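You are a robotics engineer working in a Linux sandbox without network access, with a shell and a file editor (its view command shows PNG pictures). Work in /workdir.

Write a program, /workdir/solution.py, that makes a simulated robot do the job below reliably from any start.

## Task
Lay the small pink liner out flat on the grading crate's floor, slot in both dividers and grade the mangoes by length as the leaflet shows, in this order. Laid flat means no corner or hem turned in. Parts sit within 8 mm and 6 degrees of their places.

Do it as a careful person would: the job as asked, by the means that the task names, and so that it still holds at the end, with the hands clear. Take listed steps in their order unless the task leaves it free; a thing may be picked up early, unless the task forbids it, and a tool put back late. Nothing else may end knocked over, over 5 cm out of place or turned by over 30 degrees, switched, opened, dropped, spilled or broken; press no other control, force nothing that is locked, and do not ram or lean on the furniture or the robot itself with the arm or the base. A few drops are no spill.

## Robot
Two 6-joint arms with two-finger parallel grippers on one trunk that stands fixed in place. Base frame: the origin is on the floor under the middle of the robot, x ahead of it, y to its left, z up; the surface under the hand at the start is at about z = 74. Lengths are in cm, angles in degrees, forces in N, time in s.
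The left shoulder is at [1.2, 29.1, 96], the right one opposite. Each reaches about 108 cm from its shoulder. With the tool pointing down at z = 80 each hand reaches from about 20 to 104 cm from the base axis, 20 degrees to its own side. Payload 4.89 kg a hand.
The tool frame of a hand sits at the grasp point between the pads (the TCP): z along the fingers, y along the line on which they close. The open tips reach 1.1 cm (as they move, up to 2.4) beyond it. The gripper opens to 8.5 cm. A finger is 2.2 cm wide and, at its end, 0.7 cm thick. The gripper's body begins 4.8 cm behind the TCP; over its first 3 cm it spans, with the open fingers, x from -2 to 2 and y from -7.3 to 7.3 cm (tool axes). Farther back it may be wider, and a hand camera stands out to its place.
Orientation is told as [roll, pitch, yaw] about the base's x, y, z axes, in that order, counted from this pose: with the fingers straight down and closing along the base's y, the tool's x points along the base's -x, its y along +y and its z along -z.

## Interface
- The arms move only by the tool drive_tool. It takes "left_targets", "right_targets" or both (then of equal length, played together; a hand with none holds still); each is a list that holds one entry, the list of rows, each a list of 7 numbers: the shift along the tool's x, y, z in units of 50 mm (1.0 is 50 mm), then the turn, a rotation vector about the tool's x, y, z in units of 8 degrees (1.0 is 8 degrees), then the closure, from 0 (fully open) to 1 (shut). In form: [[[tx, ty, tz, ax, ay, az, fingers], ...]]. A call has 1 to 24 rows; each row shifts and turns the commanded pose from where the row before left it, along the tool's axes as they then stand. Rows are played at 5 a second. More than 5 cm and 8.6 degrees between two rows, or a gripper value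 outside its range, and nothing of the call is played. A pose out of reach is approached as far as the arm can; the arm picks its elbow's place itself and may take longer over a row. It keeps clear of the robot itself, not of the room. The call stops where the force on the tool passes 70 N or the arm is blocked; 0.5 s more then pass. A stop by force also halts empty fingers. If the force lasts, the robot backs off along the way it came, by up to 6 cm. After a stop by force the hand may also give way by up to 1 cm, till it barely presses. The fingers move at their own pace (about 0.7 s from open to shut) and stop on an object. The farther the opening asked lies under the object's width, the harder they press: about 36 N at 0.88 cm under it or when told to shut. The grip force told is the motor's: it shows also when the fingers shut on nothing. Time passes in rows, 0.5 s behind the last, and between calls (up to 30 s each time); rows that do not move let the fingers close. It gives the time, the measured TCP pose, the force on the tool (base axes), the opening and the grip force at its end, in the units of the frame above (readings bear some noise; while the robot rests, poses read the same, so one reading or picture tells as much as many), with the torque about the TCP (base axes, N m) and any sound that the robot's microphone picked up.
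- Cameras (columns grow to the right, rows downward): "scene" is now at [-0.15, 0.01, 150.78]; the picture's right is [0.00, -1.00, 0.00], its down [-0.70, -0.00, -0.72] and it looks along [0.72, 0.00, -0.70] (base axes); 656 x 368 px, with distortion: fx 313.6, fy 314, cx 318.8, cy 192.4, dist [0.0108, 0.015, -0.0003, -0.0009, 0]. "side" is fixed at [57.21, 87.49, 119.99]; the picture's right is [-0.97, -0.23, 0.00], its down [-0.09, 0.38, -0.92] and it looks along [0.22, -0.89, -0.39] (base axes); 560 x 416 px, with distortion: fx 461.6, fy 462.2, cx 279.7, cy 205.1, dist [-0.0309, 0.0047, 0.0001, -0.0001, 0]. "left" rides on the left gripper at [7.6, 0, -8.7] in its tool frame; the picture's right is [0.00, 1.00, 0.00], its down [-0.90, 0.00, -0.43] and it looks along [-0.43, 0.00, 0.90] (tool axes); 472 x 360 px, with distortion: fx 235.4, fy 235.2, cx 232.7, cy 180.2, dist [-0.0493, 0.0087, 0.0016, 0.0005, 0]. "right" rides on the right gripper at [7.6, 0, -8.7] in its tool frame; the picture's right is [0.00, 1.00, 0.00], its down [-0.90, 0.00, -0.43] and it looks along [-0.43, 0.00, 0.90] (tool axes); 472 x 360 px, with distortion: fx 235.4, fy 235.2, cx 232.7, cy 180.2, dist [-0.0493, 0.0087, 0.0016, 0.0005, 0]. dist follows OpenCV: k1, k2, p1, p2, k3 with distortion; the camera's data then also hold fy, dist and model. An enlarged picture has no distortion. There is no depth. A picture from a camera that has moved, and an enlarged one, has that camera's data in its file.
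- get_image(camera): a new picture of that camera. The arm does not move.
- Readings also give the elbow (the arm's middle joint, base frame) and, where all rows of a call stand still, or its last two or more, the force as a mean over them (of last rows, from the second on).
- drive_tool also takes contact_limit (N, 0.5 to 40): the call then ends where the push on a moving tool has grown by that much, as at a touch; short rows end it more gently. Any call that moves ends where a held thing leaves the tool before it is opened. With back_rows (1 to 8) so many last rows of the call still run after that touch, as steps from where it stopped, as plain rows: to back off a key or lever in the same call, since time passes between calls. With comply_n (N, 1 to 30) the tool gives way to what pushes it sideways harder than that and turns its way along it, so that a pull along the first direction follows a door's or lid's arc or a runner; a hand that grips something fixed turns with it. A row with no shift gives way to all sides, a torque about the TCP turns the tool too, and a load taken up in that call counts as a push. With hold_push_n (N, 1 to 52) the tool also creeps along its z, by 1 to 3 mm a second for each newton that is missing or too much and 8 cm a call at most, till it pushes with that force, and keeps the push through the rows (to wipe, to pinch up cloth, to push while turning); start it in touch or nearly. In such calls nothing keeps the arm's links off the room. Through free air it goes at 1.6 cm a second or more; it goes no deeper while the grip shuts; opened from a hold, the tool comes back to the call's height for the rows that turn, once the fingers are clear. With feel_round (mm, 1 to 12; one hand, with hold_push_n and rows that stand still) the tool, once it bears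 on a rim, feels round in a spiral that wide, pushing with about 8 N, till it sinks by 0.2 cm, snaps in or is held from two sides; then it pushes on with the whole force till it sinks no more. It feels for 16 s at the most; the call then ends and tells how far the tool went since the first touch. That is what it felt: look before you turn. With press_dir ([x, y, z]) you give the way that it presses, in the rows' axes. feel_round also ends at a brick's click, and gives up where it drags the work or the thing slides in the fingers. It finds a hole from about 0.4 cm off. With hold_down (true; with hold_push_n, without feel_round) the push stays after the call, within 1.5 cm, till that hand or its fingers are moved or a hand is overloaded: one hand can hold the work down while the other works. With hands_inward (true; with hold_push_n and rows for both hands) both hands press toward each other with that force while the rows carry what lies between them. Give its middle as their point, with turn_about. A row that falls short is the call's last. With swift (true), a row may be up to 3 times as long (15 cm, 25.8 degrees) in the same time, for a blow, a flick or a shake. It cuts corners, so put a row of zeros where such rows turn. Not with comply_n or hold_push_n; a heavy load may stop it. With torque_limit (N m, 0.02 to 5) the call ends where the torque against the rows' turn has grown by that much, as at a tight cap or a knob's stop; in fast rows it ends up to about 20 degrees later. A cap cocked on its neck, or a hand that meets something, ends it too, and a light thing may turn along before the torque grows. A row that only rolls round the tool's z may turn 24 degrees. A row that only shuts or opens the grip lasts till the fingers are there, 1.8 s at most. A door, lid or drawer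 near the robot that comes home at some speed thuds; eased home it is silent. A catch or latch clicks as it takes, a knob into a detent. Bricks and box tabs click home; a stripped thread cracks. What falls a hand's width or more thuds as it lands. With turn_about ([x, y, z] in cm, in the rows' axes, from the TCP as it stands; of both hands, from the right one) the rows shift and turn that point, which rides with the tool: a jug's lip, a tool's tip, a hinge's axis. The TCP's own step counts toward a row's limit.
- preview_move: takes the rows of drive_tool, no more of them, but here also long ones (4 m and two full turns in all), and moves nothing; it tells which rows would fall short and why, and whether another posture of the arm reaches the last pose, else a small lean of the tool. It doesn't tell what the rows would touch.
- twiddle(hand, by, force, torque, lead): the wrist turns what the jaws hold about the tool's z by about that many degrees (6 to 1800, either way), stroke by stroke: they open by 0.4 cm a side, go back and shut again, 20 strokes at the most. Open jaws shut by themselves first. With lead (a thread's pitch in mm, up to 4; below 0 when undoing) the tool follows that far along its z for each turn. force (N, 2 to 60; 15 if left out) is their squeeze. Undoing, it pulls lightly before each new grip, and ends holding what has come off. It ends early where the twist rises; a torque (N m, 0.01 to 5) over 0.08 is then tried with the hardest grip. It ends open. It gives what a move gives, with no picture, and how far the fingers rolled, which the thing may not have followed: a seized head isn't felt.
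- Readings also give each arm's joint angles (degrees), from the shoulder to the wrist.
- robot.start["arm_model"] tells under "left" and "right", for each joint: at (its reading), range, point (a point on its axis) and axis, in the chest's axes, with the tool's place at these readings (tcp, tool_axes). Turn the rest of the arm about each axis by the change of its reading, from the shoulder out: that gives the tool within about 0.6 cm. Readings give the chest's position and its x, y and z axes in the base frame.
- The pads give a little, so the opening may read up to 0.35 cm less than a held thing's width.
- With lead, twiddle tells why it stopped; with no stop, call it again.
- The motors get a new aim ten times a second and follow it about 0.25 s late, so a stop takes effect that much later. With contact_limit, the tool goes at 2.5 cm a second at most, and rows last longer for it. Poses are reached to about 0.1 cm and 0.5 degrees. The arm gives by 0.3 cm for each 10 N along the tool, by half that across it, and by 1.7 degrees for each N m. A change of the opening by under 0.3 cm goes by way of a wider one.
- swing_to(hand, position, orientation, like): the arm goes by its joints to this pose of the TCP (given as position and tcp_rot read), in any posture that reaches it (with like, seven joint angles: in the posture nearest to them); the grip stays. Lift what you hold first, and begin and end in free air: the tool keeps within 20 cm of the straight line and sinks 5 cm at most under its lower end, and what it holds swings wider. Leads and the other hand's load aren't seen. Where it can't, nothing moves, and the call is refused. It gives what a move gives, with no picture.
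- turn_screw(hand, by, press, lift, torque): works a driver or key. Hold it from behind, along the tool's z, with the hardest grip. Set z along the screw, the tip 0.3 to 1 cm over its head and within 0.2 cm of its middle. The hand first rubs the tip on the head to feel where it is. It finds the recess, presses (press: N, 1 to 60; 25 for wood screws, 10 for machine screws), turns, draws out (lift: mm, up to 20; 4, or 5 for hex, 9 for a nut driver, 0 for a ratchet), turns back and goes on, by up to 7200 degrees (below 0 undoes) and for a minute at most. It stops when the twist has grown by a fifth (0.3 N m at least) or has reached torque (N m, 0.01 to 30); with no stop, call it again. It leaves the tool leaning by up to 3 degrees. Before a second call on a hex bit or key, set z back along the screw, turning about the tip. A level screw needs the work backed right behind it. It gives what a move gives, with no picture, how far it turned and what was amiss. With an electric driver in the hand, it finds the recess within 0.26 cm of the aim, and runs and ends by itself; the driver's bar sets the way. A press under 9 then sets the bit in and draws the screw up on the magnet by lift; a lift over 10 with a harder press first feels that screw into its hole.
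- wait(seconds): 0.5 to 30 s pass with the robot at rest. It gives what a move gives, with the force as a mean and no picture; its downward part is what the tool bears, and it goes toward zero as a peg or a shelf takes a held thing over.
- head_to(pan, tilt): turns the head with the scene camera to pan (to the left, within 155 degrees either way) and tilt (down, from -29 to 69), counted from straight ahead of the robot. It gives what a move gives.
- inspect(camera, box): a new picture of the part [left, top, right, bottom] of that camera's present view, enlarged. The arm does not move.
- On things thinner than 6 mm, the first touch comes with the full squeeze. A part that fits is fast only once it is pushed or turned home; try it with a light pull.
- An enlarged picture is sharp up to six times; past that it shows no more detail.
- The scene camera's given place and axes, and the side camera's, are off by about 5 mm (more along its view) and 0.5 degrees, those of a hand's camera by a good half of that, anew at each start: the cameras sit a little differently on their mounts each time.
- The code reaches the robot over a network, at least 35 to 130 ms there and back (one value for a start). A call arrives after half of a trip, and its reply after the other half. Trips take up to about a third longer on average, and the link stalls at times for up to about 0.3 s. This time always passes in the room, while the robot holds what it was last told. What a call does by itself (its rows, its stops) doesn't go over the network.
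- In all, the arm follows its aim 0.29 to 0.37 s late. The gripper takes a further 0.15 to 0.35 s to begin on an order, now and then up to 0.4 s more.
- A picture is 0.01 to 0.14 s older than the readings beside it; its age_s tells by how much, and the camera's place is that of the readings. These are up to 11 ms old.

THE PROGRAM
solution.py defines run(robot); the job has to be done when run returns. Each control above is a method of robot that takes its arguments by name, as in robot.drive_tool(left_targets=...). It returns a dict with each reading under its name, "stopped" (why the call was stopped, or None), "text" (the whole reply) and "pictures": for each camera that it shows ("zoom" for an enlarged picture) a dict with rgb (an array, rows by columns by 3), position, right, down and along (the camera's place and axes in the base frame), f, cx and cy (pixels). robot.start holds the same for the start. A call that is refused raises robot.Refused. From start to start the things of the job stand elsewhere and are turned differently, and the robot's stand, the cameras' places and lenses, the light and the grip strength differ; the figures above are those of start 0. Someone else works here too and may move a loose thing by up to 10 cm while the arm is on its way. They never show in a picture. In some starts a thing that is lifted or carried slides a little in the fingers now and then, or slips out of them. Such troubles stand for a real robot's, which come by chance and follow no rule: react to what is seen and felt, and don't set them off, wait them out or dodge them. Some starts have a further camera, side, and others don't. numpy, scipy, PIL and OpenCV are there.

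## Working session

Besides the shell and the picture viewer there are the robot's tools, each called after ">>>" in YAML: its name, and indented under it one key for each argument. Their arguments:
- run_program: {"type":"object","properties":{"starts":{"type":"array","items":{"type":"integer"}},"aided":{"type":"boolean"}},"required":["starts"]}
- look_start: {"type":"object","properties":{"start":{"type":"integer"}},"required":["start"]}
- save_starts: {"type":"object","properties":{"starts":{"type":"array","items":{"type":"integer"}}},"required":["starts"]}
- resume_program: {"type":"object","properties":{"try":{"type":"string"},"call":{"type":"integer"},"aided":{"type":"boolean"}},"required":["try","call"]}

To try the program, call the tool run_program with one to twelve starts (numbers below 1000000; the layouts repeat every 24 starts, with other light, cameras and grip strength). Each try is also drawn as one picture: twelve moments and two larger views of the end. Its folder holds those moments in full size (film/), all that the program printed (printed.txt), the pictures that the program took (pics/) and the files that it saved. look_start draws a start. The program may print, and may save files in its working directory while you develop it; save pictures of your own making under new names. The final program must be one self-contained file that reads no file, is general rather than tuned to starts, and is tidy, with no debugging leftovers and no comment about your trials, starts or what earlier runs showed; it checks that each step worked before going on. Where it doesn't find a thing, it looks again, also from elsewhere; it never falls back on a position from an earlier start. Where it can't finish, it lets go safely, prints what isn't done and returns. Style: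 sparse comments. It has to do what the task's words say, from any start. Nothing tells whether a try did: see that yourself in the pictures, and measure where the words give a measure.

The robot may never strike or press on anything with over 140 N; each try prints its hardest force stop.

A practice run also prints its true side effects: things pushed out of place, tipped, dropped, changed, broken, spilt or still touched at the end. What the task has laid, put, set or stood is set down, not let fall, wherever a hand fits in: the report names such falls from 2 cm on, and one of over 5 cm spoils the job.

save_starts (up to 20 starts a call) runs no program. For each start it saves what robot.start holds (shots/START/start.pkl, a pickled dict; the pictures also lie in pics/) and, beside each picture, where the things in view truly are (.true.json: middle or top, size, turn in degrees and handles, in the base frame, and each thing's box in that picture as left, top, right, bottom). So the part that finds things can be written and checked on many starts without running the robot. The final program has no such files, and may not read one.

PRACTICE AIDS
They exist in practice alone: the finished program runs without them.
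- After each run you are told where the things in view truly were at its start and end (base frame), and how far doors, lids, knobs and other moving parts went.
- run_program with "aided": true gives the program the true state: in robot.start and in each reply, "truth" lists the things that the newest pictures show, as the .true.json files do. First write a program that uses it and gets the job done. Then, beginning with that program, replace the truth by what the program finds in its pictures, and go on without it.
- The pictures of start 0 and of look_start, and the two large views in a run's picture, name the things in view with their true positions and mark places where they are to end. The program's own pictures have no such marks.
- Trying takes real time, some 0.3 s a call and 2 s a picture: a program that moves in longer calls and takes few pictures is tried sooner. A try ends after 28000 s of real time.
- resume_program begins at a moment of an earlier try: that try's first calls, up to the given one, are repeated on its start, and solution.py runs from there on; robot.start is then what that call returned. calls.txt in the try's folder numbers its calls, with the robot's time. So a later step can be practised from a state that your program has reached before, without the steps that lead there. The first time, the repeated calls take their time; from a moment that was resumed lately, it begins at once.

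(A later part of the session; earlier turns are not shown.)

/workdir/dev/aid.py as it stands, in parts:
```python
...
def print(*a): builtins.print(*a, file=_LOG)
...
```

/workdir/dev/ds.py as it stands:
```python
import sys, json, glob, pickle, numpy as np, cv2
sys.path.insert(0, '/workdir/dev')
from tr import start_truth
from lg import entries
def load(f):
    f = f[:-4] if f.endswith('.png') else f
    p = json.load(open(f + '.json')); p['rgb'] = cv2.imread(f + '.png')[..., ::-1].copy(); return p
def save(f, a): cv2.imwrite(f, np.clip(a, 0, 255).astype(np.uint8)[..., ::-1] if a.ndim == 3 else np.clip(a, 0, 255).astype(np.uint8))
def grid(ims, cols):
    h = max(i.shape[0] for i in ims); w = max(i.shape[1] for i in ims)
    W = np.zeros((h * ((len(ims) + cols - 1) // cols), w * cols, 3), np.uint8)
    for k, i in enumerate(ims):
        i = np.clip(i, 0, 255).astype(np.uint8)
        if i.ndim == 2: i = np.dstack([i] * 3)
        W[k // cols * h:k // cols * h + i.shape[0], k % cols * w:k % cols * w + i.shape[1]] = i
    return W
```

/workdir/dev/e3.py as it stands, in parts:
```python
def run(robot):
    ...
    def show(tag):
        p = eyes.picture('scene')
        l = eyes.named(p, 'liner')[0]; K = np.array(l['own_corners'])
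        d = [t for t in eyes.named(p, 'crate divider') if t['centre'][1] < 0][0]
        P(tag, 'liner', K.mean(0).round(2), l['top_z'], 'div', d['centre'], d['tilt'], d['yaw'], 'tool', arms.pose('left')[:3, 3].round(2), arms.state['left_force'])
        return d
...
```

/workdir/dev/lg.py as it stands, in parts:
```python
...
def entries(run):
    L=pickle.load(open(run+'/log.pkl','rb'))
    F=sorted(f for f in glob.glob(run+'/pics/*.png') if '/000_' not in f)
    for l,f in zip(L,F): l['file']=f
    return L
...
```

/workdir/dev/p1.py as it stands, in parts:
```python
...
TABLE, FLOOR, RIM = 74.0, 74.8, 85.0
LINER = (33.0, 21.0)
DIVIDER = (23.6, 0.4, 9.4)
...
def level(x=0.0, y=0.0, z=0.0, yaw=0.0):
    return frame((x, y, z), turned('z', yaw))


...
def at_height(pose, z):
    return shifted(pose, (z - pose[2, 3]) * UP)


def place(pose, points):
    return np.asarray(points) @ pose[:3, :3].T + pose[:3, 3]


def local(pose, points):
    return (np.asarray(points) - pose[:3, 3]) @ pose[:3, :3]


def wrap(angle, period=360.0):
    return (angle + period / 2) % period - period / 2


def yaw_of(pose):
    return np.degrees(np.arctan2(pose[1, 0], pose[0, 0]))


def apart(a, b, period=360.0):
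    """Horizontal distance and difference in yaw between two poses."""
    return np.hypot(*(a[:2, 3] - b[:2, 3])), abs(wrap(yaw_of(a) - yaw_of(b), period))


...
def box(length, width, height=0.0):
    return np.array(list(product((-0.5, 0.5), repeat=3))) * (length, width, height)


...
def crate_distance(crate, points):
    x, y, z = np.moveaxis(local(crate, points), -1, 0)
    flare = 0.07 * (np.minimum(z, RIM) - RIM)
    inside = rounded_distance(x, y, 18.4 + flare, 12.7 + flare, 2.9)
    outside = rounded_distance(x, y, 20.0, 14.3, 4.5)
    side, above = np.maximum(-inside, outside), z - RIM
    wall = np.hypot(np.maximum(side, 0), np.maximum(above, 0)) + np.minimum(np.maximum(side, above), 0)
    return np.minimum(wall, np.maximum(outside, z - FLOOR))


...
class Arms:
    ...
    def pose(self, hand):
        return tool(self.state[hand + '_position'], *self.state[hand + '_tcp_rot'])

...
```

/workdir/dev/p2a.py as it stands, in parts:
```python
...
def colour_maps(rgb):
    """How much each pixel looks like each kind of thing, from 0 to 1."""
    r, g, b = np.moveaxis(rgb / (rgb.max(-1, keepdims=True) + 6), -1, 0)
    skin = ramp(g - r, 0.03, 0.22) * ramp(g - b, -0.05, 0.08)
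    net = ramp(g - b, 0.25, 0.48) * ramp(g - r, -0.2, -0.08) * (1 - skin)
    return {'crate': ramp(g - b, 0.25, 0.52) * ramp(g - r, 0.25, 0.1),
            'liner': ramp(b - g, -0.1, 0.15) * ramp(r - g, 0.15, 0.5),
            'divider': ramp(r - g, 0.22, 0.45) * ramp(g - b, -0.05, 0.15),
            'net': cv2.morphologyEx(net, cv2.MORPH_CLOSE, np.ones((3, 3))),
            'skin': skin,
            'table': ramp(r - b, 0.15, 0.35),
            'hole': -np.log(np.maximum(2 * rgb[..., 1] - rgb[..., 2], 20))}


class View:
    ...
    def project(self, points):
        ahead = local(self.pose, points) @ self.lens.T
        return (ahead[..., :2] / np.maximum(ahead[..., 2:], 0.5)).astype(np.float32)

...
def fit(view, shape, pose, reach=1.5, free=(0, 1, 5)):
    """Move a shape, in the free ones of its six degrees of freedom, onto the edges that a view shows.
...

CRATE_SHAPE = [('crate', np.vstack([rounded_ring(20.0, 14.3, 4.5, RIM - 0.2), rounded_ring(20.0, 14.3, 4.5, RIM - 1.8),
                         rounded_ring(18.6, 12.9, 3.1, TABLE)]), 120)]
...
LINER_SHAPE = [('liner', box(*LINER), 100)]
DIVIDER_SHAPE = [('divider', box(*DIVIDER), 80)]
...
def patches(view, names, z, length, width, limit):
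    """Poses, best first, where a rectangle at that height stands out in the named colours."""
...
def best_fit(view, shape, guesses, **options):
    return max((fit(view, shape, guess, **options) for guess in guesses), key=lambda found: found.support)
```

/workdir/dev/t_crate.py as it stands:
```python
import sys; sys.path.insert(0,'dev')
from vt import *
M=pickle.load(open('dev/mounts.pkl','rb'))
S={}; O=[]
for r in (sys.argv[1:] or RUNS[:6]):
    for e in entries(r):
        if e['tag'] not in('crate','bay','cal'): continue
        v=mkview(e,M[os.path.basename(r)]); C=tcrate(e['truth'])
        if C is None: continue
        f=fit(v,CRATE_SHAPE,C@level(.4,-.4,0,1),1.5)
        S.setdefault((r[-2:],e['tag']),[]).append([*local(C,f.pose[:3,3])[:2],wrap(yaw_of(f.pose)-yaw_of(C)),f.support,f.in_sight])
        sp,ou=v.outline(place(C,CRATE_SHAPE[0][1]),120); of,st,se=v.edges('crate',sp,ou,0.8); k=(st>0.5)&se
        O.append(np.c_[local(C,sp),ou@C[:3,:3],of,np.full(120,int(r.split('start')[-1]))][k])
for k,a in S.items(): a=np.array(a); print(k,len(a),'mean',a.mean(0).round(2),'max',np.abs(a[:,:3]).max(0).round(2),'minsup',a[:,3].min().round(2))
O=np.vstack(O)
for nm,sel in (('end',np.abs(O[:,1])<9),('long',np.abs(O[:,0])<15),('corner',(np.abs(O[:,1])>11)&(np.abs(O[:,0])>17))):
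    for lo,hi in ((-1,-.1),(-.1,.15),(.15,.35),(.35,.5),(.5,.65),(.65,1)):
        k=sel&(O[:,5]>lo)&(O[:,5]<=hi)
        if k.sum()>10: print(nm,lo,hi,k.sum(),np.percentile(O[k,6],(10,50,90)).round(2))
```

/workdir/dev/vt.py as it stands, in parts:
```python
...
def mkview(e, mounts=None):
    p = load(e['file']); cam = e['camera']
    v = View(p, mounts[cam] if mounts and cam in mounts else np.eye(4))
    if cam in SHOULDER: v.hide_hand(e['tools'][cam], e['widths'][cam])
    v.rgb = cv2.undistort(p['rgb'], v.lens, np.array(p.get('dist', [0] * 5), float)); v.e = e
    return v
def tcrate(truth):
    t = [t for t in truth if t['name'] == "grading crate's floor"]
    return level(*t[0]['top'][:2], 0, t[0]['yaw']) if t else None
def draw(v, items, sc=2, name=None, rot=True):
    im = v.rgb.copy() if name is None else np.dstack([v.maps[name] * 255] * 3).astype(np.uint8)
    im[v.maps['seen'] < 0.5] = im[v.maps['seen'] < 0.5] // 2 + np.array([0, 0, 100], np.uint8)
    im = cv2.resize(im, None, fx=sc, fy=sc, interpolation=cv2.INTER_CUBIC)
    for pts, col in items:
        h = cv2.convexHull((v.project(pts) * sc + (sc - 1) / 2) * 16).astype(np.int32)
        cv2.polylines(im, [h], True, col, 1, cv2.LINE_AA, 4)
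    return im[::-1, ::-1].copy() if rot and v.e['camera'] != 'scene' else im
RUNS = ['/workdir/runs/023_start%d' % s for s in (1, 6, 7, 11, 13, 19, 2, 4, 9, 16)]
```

```bash
cd /workdir; sed -i 's/rounded_ring(20.0, 14.3, 4.5, RIM - 0.2), rounded_ring(20.0, 14.3, 4.5, RIM - 1.8)/rounded_ring(20.24, 14.52, 4.45, RIM - 0.2), rounded_ring(20.2, 14.5, 4.4, RIM - 1.8)/' dev/p2a.py; sed -i 's/rounded_distance(x, y, 20.0, 14.3, 4.5)/rounded_distance(x, y, 20.2, 14.5, 4.4)/' dev/p1.py; python3 dev/t_crate.py
```

```text
('t1', 'cal') 5 mean [-0.08  0.09  0.05  0.46  0.3 ] max [0.27 0.35 1.29] minsup 0.15
('t1', 'crate') 6 mean [-0.15  0.1   0.01  0.79  0.64] max [0.17 0.11 0.04] minsup 0.75
('t1', 'bay') 10 mean [-0.15 -0.08  0.24  0.75  0.33] max [0.24 0.13 0.37] minsup 0.6
('t6', 'cal') 5 mean [-0.05 -0.54 -0.15  0.51  0.31] max [0.26 1.54 1.04] minsup 0.2
('t6', 'crate') 5 mean [-0.13  0.07 -0.04  0.76  0.56] max [0.15 0.09 0.13] minsup 0.75
('t6', 'bay') 11 mean [-0.11 -0.    0.13  0.74  0.28] max [0.21 0.03 0.2 ] minsup 0.66
('t7', 'cal') 5 mean [0.06 0.07 0.23 0.54 0.3 ] max [0.59 0.15 0.96] minsup 0.17
('t7', 'crate') 5 mean [-0.13  0.08 -0.17  0.74  0.56] max [0.17 0.11 0.3 ] minsup 0.73
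('t7', 'bay') 4 mean [-0.23  0.04  0.02  0.69  0.24] max [0.25 0.05 0.04] minsup 0.69
('11', 'cal') 5 mean [-0.07  0.05 -0.37  0.46  0.29] max [0.29 0.32 1.1 ] minsup 0.14
('11', 'crate') 5 mean [-0.15  0.07  0.19  0.63  0.59] max [0.19 0.08 0.36] minsup 0.6
('11', 'bay') 1 mean [-0.08  0.    0.36  0.74  0.26] max [0.08 0.   0.36] minsup 0.74
('13', 'cal') 5 mean [0.14 0.05 0.31 0.5  0.3 ] max [0.68 0.09 0.54] minsup 0.17
('13', 'crate') 6 mean [-0.06  0.07  0.26  0.83  0.55] max [0.09 0.09 0.3 ] minsup 0.82
('13', 'bay') 9 mean [-0.19  0.01  0.09  0.76  0.28] max [0.23 0.08 0.24] minsup 0.59
('19', 'cal') 5 mean [0.11 0.09 0.3  0.48 0.29] max [0.63 0.17 0.67] minsup 0.17
('19', 'crate') 5 mean [-0.09  0.12  0.01  0.78  0.59] max [0.13 0.14 0.31] minsup 0.77
('19', 'bay') 3 mean [-0.14  0.02  0.14  0.77  0.26] max [0.17 0.03 0.16] minsup 0.75
end 0.15 0.35 22 [-0.15 -0.12 -0.08]
end 0.35 0.5 68 [-0.22 -0.08  0.18]
end 0.5 0.65 656 [-0.07  0.07  0.22]
end 0.65 1 263 [-0.07  0.06  0.27]
long 0.35 0.5 93 [-0.03  0.03  0.07]
long 0.5 0.65 873 [-0.05  0.02  0.09]
long 0.65 1 126 [-0.03  0.05  0.3 ]
corner 0.35 0.5 17 [-0.14 -0.07 -0.01]
corner 0.5 0.65 794 [-0.02  0.08  0.18]
corner 0.65 1 375 [0.07 0.2  0.29]
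```

```bash
cd /workdir; cat >> dev/t_crate.py <<'E'
for nm,sel in (('+x',(np.abs(O[:,1])<9)&(O[:,0]>0)),('-x',(np.abs(O[:,1])<9)&(O[:,0]<0)),('+y',(np.abs(O[:,0])<15)&(O[:,1]>0)),('-y',(np.abs(O[:,0])<15)&(O[:,1]<0)),
   *[('c%d%d'%(a,b),(a*O[:,0]>17)&(b*O[:,1]>11)) for a in (1,-1) for b in (1,-1)]):
    print(nm,[(int(s),int((sel&(O[:,7]==s)).sum()),float(np.median(O[sel&(O[:,7]==s),6]).round(2))) for s in np.unique(O[:,7]) if (sel&(O[:,7]==s)).sum()>3])
E
python3 dev/t_crate.py | tail -8
python3 - <<'E'
import sys; sys.path.insert(0,'dev')
from vt import *
M=pickle.load(open('dev/mounts.pkl','rb'))
ims=[]
for r,tag,k in ((0,'crate',1),(1,'crate',1),(4,'crate',3)):
    e=[e for e in entries(RUNS[r]) if e['tag']==tag][k]; v=mkview(e,M[os.path.basename(RUNS[r])]); C=tcrate(e['truth'])
    ims+=[draw(v,[(place(C,CRATE_SHAPE[0][1]),(255,0,0))],2,n)[220:] for n in (None,'crate')]
save('dev/m.png',grid(ims,2))
E
```

```text
+x [(1, 126, -0.09), (6, 118, -0.05), (7, 43, -0.02), (11, 37, 0.08), (13, 72, -0.01), (19, 47, 0.02)]
-x [(1, 89, 0.15), (6, 84, 0.1), (7, 82, 0.1), (11, 79, 0.16), (13, 146, 0.09), (19, 86, 0.08)]
+y [(1, 150, -0.02), (6, 167, 0.01), (7, 121, 0.03), (11, 98, 0.03), (13, 167, 0.03), (19, 108, 0.05)]
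-y [(1, 85, 0.06), (6, 79, -0.01), (7, 33, -0.04), (11, 6, 0.09), (13, 57, 0.03), (19, 21, 0.02)]
c11 [(1, 112, 0.05), (6, 71, 0.05), (7, 54, 0.08), (11, 29, 0.16), (13, 32, 0.08), (19, 76, 0.15)]
c1-1 [(1, 65, -0.04), (6, 24, -0.01), (7, 15, -0.07), (13, 16, 0.12), (19, 14, 0.01)]
c-11 [(1, 103, 0.19), (6, 66, 0.2), (7, 71, 0.2), (11, 39, 0.23), (13, 89, 0.11), (19, 67, 0.17)]
c-1-1 [(1, 56, 0.17), (6, 50, 0.11), (7, 26, 0.05), (11, 41, 0.11), (13, 31, 0.04), (19, 39, 0.07)]
```

View /workdir/dev/m.png

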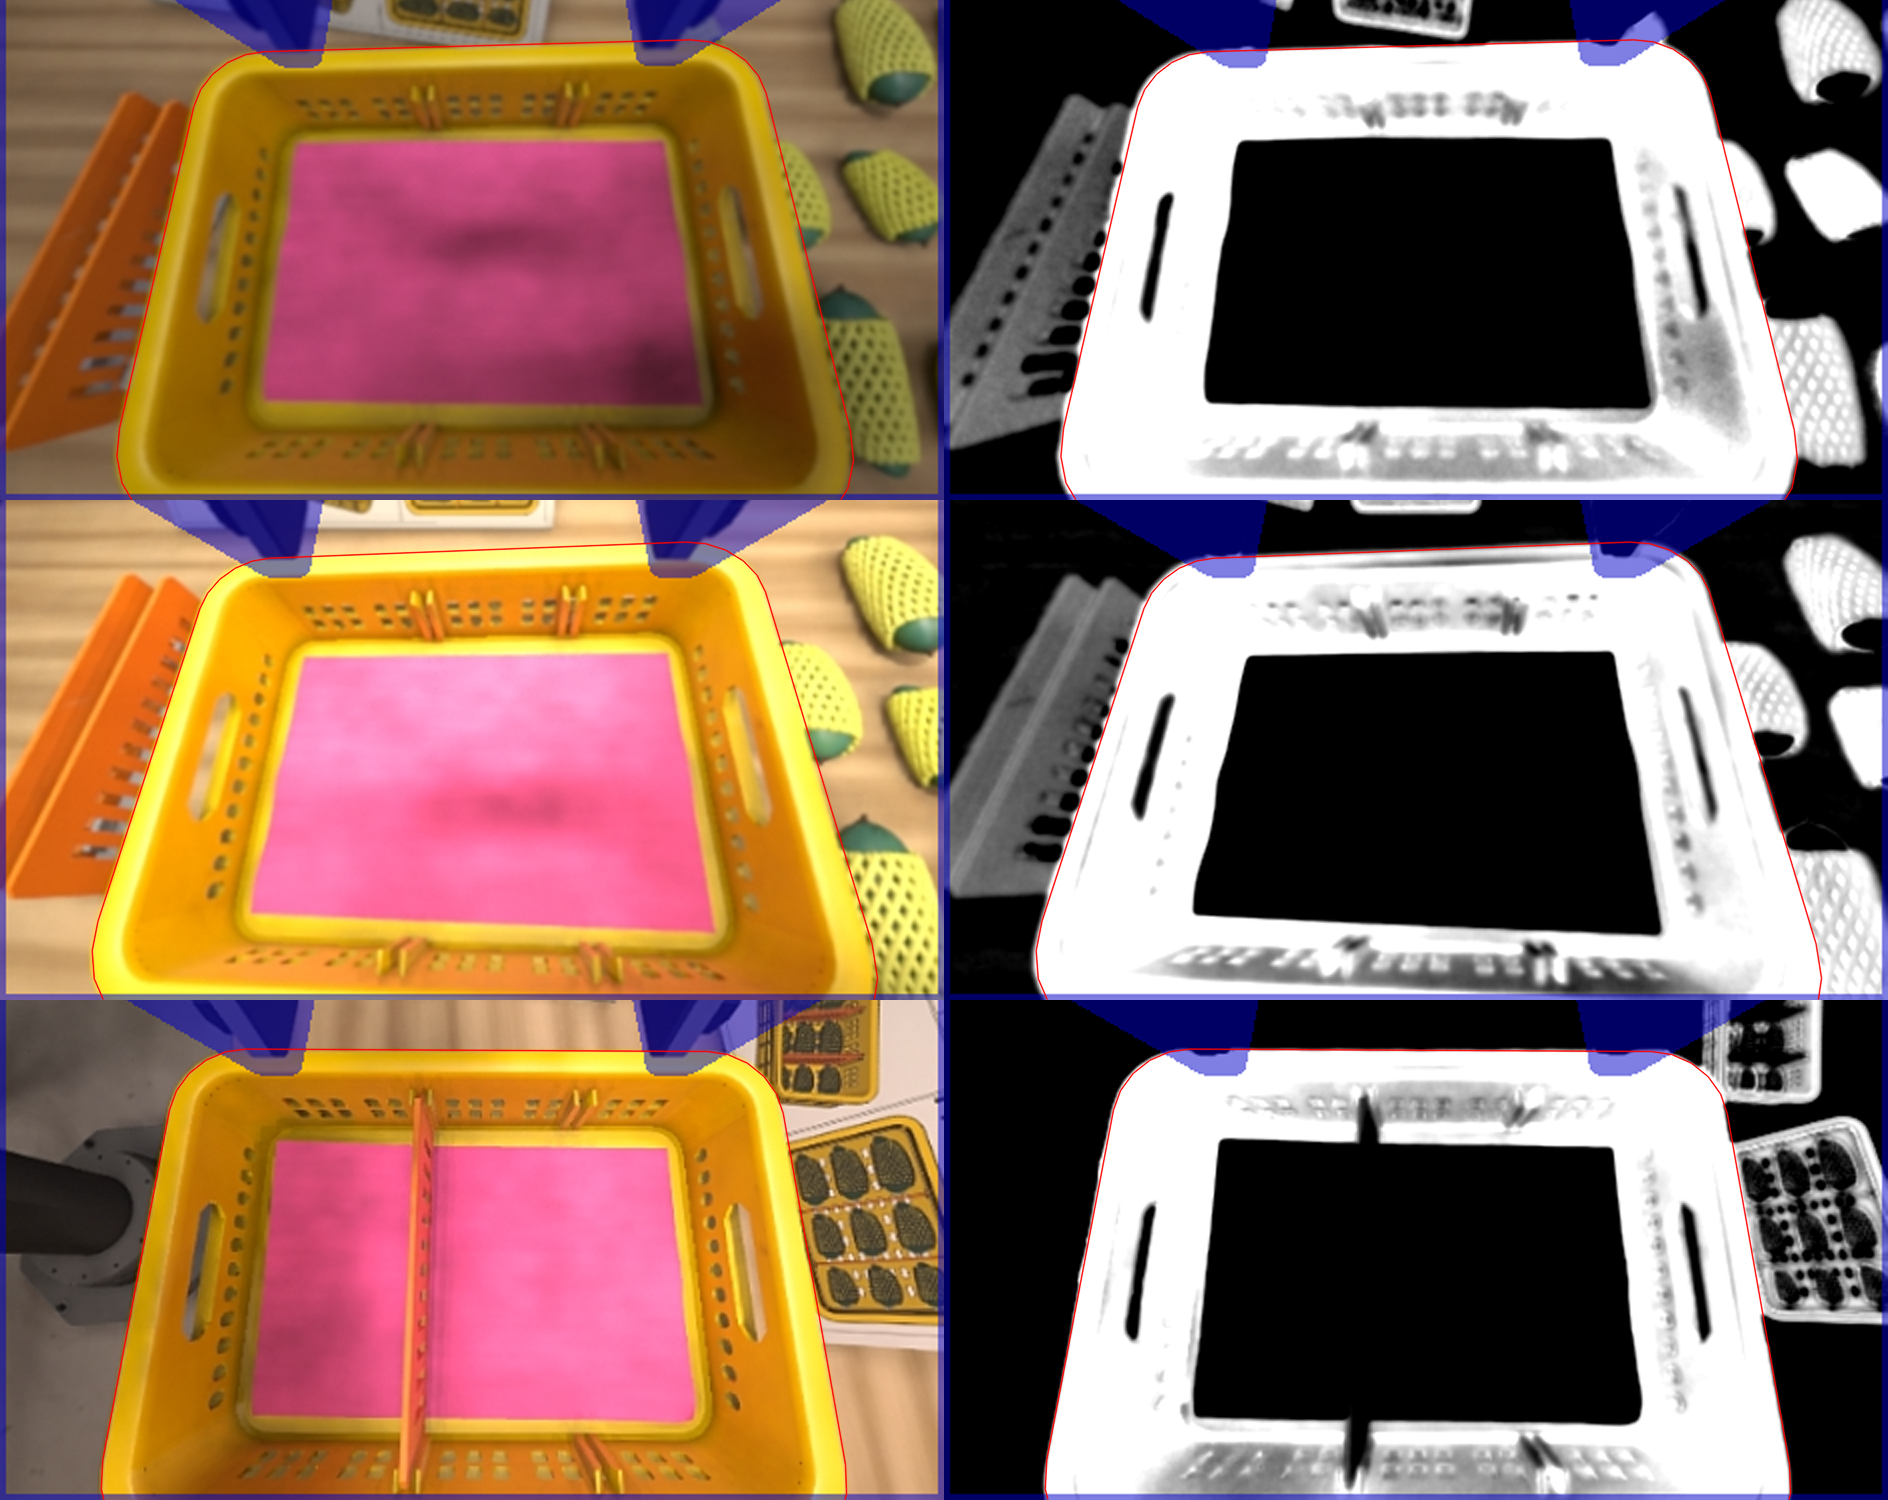

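```bash
cd /workdir; sed -i "s/'crate': ramp(g - b, 0.25, 0.52)/'crate': ramp(g - b, 0.25, 0.7)/" dev/p2a.py; python3 dev/t_crate.py | grep "'crate'\|^[+-]"
cat > dev/t_div.py <<'E'
import sys; sys.path.insert(0,'dev')
from vt import *
M=pickle.load(open('dev/mounts.pkl','rb'))
ims=[]
for r in (sys.argv[1:] or RUNS[:6]):
    E=entries(r); last=[e for e in E if e['tag']=='crate'][-1]
    for e in E:
        tag=e['tag']
        if tag not in('liner','slid','crate','holder','divnear','divside','divin'): continue
        v=mkview(e,M[os.path.basename(r)]); C=tcrate(e['truth']); it=[]; txt=[]
        TD=[level(*t['centre'],t['yaw']) for t in e['truth'] if t['name']=='crate divider']
        def cmp(f):
            T=min(TD,key=lambda T:apart(T,f.pose)[0]); it.append((place(f.pose,box(*DIVIDER)),(0,0,255)))
            txt.append('%s %.1f s%.2f v%.2f'%(local(T,f.pose[:3,3]).round(2),wrap(yaw_of(f.pose)-yaw_of(T),180),f.support,f.in_sight))
        if tag in('liner','slid','crate'):
            K=np.array([t for t in e['truth'] if 'own_corners' in t][0]['own_corners']); d=K[1]+K[2]-K[0]-K[3]; z=FLOOR if tag=='crate' else TABLE
            T=level(*K.mean(0)[:2],z+.1,np.degrees(np.arctan2(d[1],d[0])))
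            f=best_fit(v,LINER_SHAPE,patches(v,('liner',),z+.1,*LINER,1),reach=2); it.append((place(f.pose,box(*LINER)),(0,0,255)))
            txt.append('L %s %.1f s%.2f v%.2f zmax%.1f'%(local(T,f.pose[:3,3]).round(2)[:2],wrap(yaw_of(f.pose)-yaw_of(T),180),f.support,f.in_sight,K[:,2].max()-z))
        if tag=='holder':
            for p in patches(v,('divider',),82.5,22,1.0,4): cmp(fit(v,DIVIDER_SHAPE,at_height(p,79.1),1.2))
        if tag=='divnear':
            T=min(TD,key=lambda T:apart(T,e['tools'][e['camera']])[0]); cmp(fit(v,DIVIDER_SHAPE,T@level(0.3,0.3,0,1),1.0))
        if tag=='divside':
            T=max(TD,key=lambda T:T[2,3]); cmp(fit(v,DIVIDER_SHAPE,T@level(0.5,0,-.5),1.2,(0,2,4)))
        if tag=='crate':
            for T in TD:
                if abs(T[2,3]-79.5)<.2: cmp(fit(v,DIVIDER_SHAPE,T@level(0,0.3,0,1),1.0,(1,5)))
        print(r[-2:],e['file'].split('/')[-1][:3],tag,' | '.join(txt))
        if r in (RUNS[0],RUNS[1]) and (tag in('holder','divside','divnear') or e is last): ims.append(draw(v,it,1,'divider'))
save('dev/m.png',grid(ims,4))
E
python3 dev/t_div.py | grep -v divin
```

```text
('t1', 'crate') 6 mean [-0.14 -0.01  0.2   0.81  0.64] max [0.15 0.03 0.27] minsup 0.78
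('t6', 'crate') 5 mean [-0.08  0.06  0.13  0.6   0.56] max [0.09 0.08 0.16] minsup 0.58
('t7', 'crate') 5 mean [-0.08  0.07 -0.03  0.64  0.56] max [0.11 0.12 0.2 ] minsup 0.59
('11', 'crate') 5 mean [-0.02 -0.    0.17  0.64  0.59] max [0.05 0.03 0.24] minsup 0.61
('13', 'crate') 6 mean [-0.04 -0.02  0.17  0.81  0.55] max [0.07 0.03 0.2 ] minsup 0.81
('19', 'crate') 5 mean [-0.05  0.07  0.2   0.79  0.59] max [0.08 0.09 0.46] minsup 0.77
+x [(1, 117, -0.16), (6, 94, -0.11), (7, 29, -0.05), (11, 36, -0.01), (13, 52, -0.08), (19, 47, -0.07)]
-x [(1, 95, 0.06), (6, 78, 0.01), (7, 77, 0.03), (11, 84, 0.06), (13, 146, 0.02), (19, 87, 0.0)]
+y [(1, 148, -0.09), (6, 85, -0.03), (7, 41, -0.0), (11, 96, -0.06), (13, 167, -0.04), (19, 105, -0.01)]
-y [(1, 85, 0.01), (6, 79, -0.06), (7, 33, -0.1), (11, 6, 0.04), (13, 56, -0.01), (19, 21, -0.04)]
t1 022 liner L [-0.05  0.09] -0.0 s0.95 v1.00 zmax0.0
t1 030 slid L [-0.12  0.07] 0.0 s0.94 v1.00 zmax0.0
t1 052 crate L [-0.23  0.15] 0.1 s0.84 v1.00 zmax0.8
t1 059 crate L [-0.3   0.16] 0.3 s0.83 v1.00 zmax0.8
t1 063 holder [0.02 0.05 0.  ] -0.2 s0.84 v1.00 | [ -5.99 -20.05   0.  ] -77.6 s0.40 v0.79 | [-0.21 -0.06  0.  ] -0.0 s0.72 v0.94 | [ 17.58 -18.62   0.  ] -77.6 s0.19 v0.88
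t1 067 crate L [-0.29  0.14] 0.3 s0.83 v1.00 zmax0.8
t1 071 divnear [-0.82 -0.02  0.  ] -0.1 s0.97 v0.88
t1 081 divside [-0.3   0.    0.49] 0.0 s0.49 v0.80
t1 092 crate L [-0.31  0.1 ] 0.1 s0.81 v1.00 zmax0.7 | [0.   0.07 0.  ] 0.2 s0.43 v1.00
t1 095 divnear [-0.19  0.02  0.  ] -0.1 s0.96 v0.81
t1 105 divside [-0.38  0.    0.32] 0.0 s0.52 v0.78
t1 115 crate L [-0.36 -0.09] -0.5 s0.70 v1.00 zmax1.0 | [0.   0.09 0.  ] 0.1 s0.45 v1.00 | [0.   0.06 0.  ] 0.1 s0.51 v1.00Traceback (most recent call last):
  File "/workdir/dev/t_div.py", line 18, in <module>
    f=best_fit(v,LINER_SHAPE,patches(v,('liner',),z+.1,*LINER,1),reach=2); it.append((place(f.pose,box(*LINER)),(0,0,255)))
  File "src", line 511, in best_fit
ValueError: max() iterable argument is empty
```

View /workdir/dev/m.png

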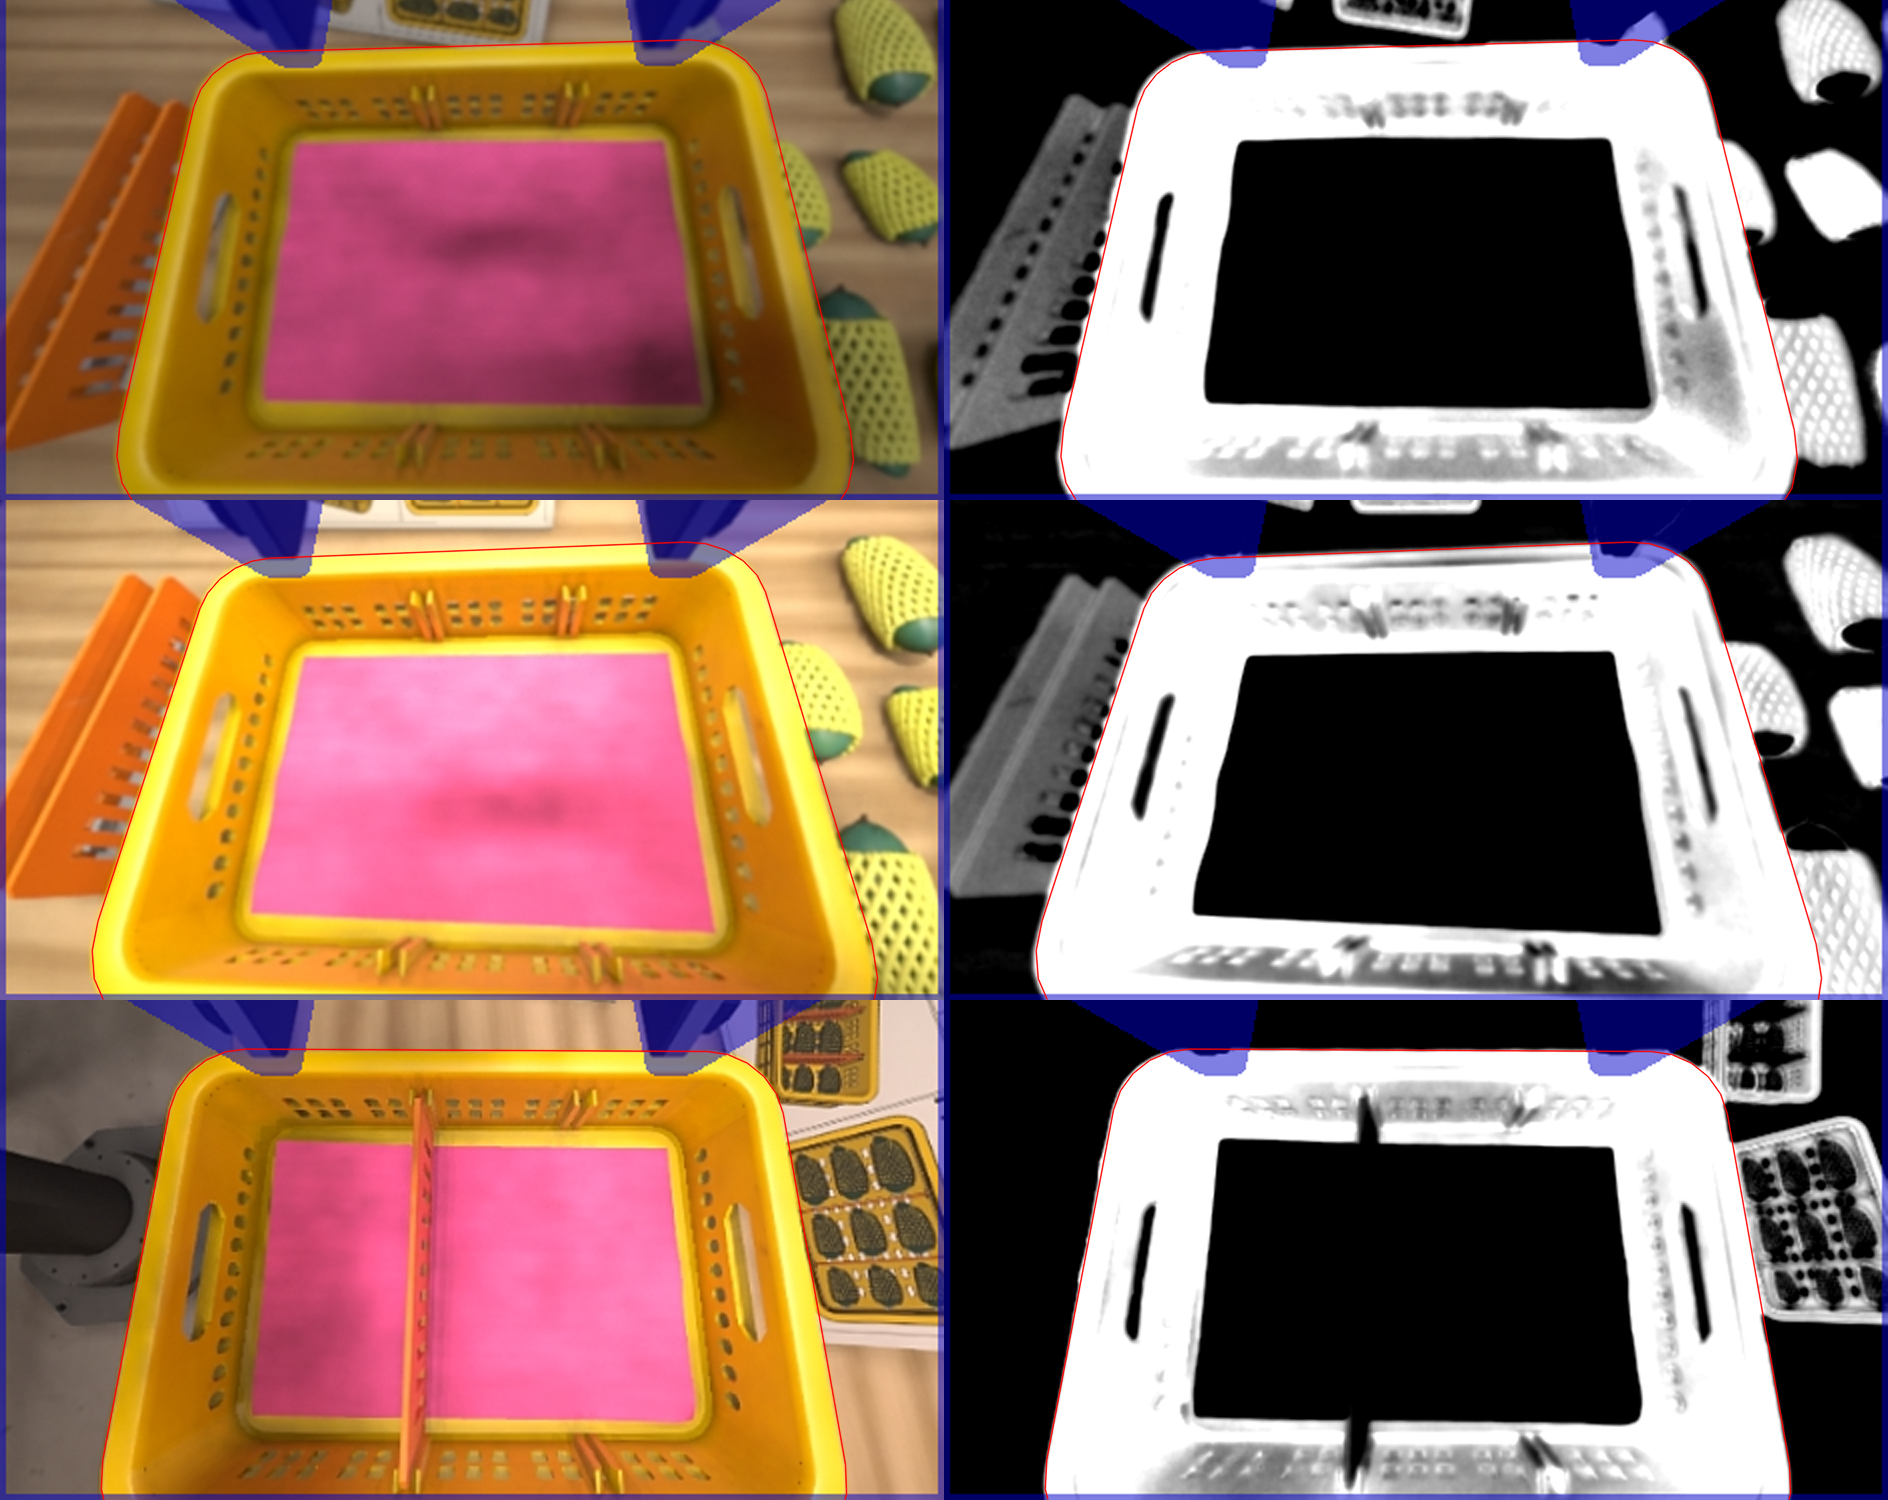

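```bash
cd /workdir; sed -i "s/f=best_fit(v,LINER_SHAPE,patches(v,('liner',),z+.1,\*LINER,1),reach=2)/f=best_fit(v,LINER_SHAPE,patches(v,('liner',),z+.1,*LINER,1) or [T],reach=2)/" dev/t_div.py; python3 dev/t_div.py | grep -v 'divin\|^t1\|liner\|slid' | cut -c1-150
```

```text
t6 055 crate L [-0.11  0.23] -0.2 s0.62 v1.00 zmax0.0
t6 062 crate L [-0.08  0.27] -0.1 s0.60 v1.00 zmax0.0
t6 067 holder [  9.85 -21.18   0.  ] -81.9 s0.06 v0.91 | [ 12.38 -20.43   0.  ] -84.6 s0.37 v0.95 | [ 0.15 -0.03  0.  ] -0.6 s0.42 v1.00
t6 072 crate L [-0.09  0.25] -0.1 s0.63 v1.00 zmax0.0
t6 077 divnear [ 1.22 -0.09  0.  ] -0.4 s0.79 v0.86
t6 087 divside [-0.09  0.    0.33] 0.0 s0.50 v0.76
t6 098 crate L [-0.23  0.21] -0.1 s0.58 v1.00 zmax0.0 | [0.   0.02 0.  ] 0.6 s0.41 v1.00
t6 102 divnear [ 0.31 -0.09  0.  ] -0.5 s0.49 v0.85
t6 113 divside [-0.25  0.    0.13] 0.0 s0.54 v0.78
t6 123 crate L [-0.19  0.15] 0.1 s0.60 v1.00 zmax0.0 | [0.   0.11 0.  ] 0.8 s0.42 v1.00 | [0.   0.01 0.  ] -1.1 s0.52 v1.00
t7 054 crate L [-0.08  0.45] -0.7 s0.66 v1.00 zmax0.8
t7 063 crate L [-0.09  0.35] -0.3 s0.82 v1.00 zmax2.3
t7 067 holder [ -0.29 -21.02   0.  ] 86.9 s0.30 v0.93 | [ 0.08 -0.14  0.  ] 0.3 s0.47 v1.00
t7 072 crate L [-0.08  0.35] -0.3 s0.82 v1.00 zmax2.3
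t7 076 divnear [-0.84 -0.03  0.  ] 0.4 s0.85 v0.76
t7 086 divside [-0.09  0.    0.22] 0.0 s0.63 v0.79
t7 097 crate L [-0.34  0.2 ] 0.2 s0.71 v1.00 zmax2.1 | [ 0.01 -0.03  0.  ] 0.2 s0.48 v1.00
t7 101 divnear [-0.68 -0.02  0.  ] 0.3 s0.79 v0.86
t7 112 divside [-0.15  0.    0.15] 0.0 s0.60 v0.78
t7 123 crate L [-0.23  0.11] 0.6 s0.61 v1.00 zmax0.3 | [ 0.01 -0.03  0.  ] 0.2 s0.50 v1.00 | [0.   0.17 0.  ] -0.1 s0.58 v1.00
11 052 crate L [-0.21  0.19] 0.2 s0.71 v1.00 zmax1.0
11 059 crate L [-0.2   0.18] 0.1 s0.72 v1.00 zmax1.2
11 063 holder [ 0.05 -0.13  0.  ] 0.1 s0.61 v1.00 | [  5.93 -18.24   0.  ] -82.0 s0.27 v1.00 | [  8.58 -21.18   0.  ] -84.3 s0.20 v0.91 | [ 1.99 -0.  
11 068 crate L [-0.22  0.19] -0.1 s0.72 v1.00 zmax1.2
11 072 divnear [-0.31 -0.06  0.  ] 0.3 s0.88 v0.79
11 082 divside [-0.28  0.    0.35] 0.0 s0.51 v0.78
11 093 crate L [-0.25  0.14] -0.1 s0.73 v1.00 zmax1.4 | [0.   0.02 0.  ] -0.1 s0.46 v1.00
11 096 divnear [-0.56 -0.03  0.  ] 0.2 s0.95 v0.82
11 106 divside [-0.31  0.    0.23] 0.0 s0.52 v0.79
11 116 crate L [-0.28  0.19] -0.2 s0.70 v1.00 zmax1.7 | [ 0.01 -0.03  0.  ] -0.5 s0.46 v1.00 | [0.   0.03 0.  ] -0.1 s0.59 v1.00
13 055 crate L [-0.2   0.13] 0.3 s0.77 v1.00 zmax1.6
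13 063 crate L [-0.15  0.11] 0.2 s0.78 v1.00 zmax1.6
13 068 holder [ 0.2  -0.03  0.  ] -0.2 s0.50 v1.00 | [ 18.14 -26.35   0.  ] -84.3 s0.20 v0.80 | [ 10.6  -30.04   0.  ] -18.2 s0.05 v1.00 | [ 14.39 -26
13 072 crate L [-0.13  0.1 ] 0.2 s0.77 v1.00 zmax1.6
13 076 divnear [0.09 0.08 0.  ] 0.0 s0.84 v1.00
13 094 crate L [-0.23  0.09] -0.1 s0.77 v1.00 zmax2.1 | [ 0.01 -0.05  0.  ] -0.0 s0.48 v0.95
13 096 divnear [-2.05 -0.06  0.  ] 0.1 s0.58 v1.00
13 112 crate L [-0.15  0.08] 0.2 s0.79 v1.00 zmax1.5 | [0.01 0.02 0.  ] 0.6 s0.36 v1.00
13 115 divnear [-0.57  0.04  0.  ] 0.1 s0.88 v0.75
13 132 crate L [-0.2   0.13] -0.1 s0.76 v1.00 zmax2.1 | [0.01 0.02 0.  ] 0.7 s0.37 v0.95 | [ 0.01 -0.12  0.  ] -0.1 s0.47 v0.95
19 056 crate L [-0.19  0.27] 0.2 s0.74 v1.00 zmax1.7
19 064 crate L [-0.2   0.27] 0.3 s0.73 v1.00 zmax1.6
19 070 holder [ 18.05 -22.16   0.  ] -80.2 s0.22 v0.68 | [ -6.73 -20.52   0.  ] -85.7 s0.23 v0.75 | [0.25 0.01 0.  ] 0.1 s0.66 v1.00 | [ 0.22 -0.13  0
19 074 crate L [-0.19  0.23] 0.3 s0.72 v1.00 zmax1.6
19 079 divnear [-0.53 -0.13  0.  ] 0.2 s0.86 v0.86
19 089 divside [-0.27  0.    0.37] 0.0 s0.49 v0.78
19 101 crate L [-0.23  0.22] 0.1 s0.75 v1.00 zmax1.8 | [ 0.01 -0.02  0.  ] 0.5 s0.43 v1.00
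19 105 divnear [-0.55 -0.14  0.  ] 0.0 s0.93 v0.85
19 116 divside [-0.29  0.    0.3 ] 0.0 s0.52 v0.79
19 127 crate L [-0.27  0.21] -0.0 s0.70 v1.00 zmax2.5 | [ 0.01 -0.06  0.  ] 0.5 s0.45 v1.00 | [ 0.01 -0.08  0.  ] -0.4 s0.47 v1.00
```

View /workdir/dev/m.png

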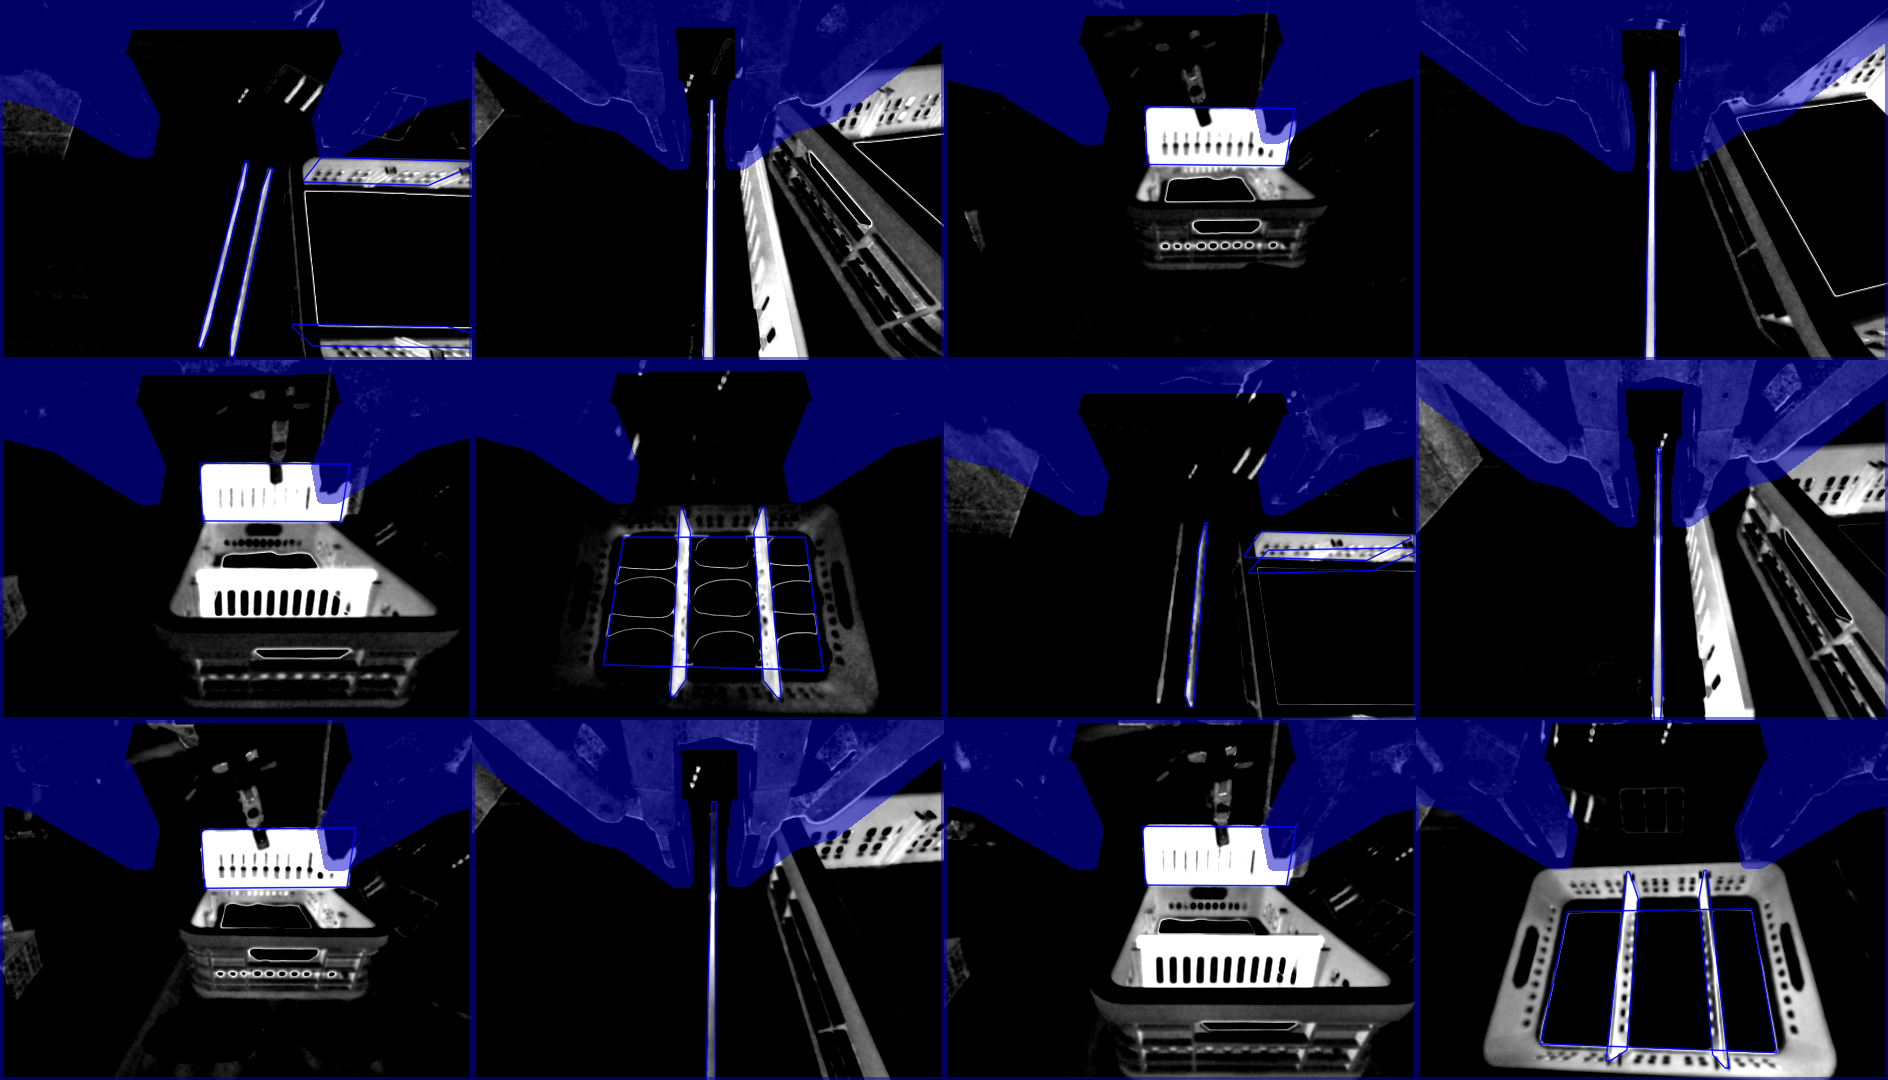

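```bash
cd /workdir; python3 - <<'E'
import sys; sys.path.insert(0,'dev')
from vt import *
M=pickle.load(open('dev/mounts.pkl','rb'))
ims=[]
for r,tag,k in ((1,'divside',0),(2,'divside',1),(5,'divside',0),(1,'bay',4)):
    e=[e for e in entries(RUNS[r]) if e['tag']==tag][k]; v=mkview(e,M[os.path.basename(RUNS[r])])
    TD=[level(*t['centre'],t['yaw']) for t in e['truth'] if t['name']=='crate divider']
    T=max(TD,key=lambda T:T[2,3]) if tag=='divside' else max(TD,key=lambda T:apart(T,v.pose)[0])
    X,Z=np.meshgrid(np.arange(-14,14,0.04),np.arange(6,-6,-0.04))
    im=cv2.remap(v.rgb,v.project(place(T,np.stack([X,0*X,Z],-1))),None,cv2.INTER_CUBIC)
    cv2.rectangle(im,(int(350-11.8*25),int(150-4.7*25)),(int(350+11.8*25),int(150+4.7*25)),(0,255,255),1); ims.append(im)
save('dev/m.png',grid(ims,2))
E
```

```text
(no output)
```

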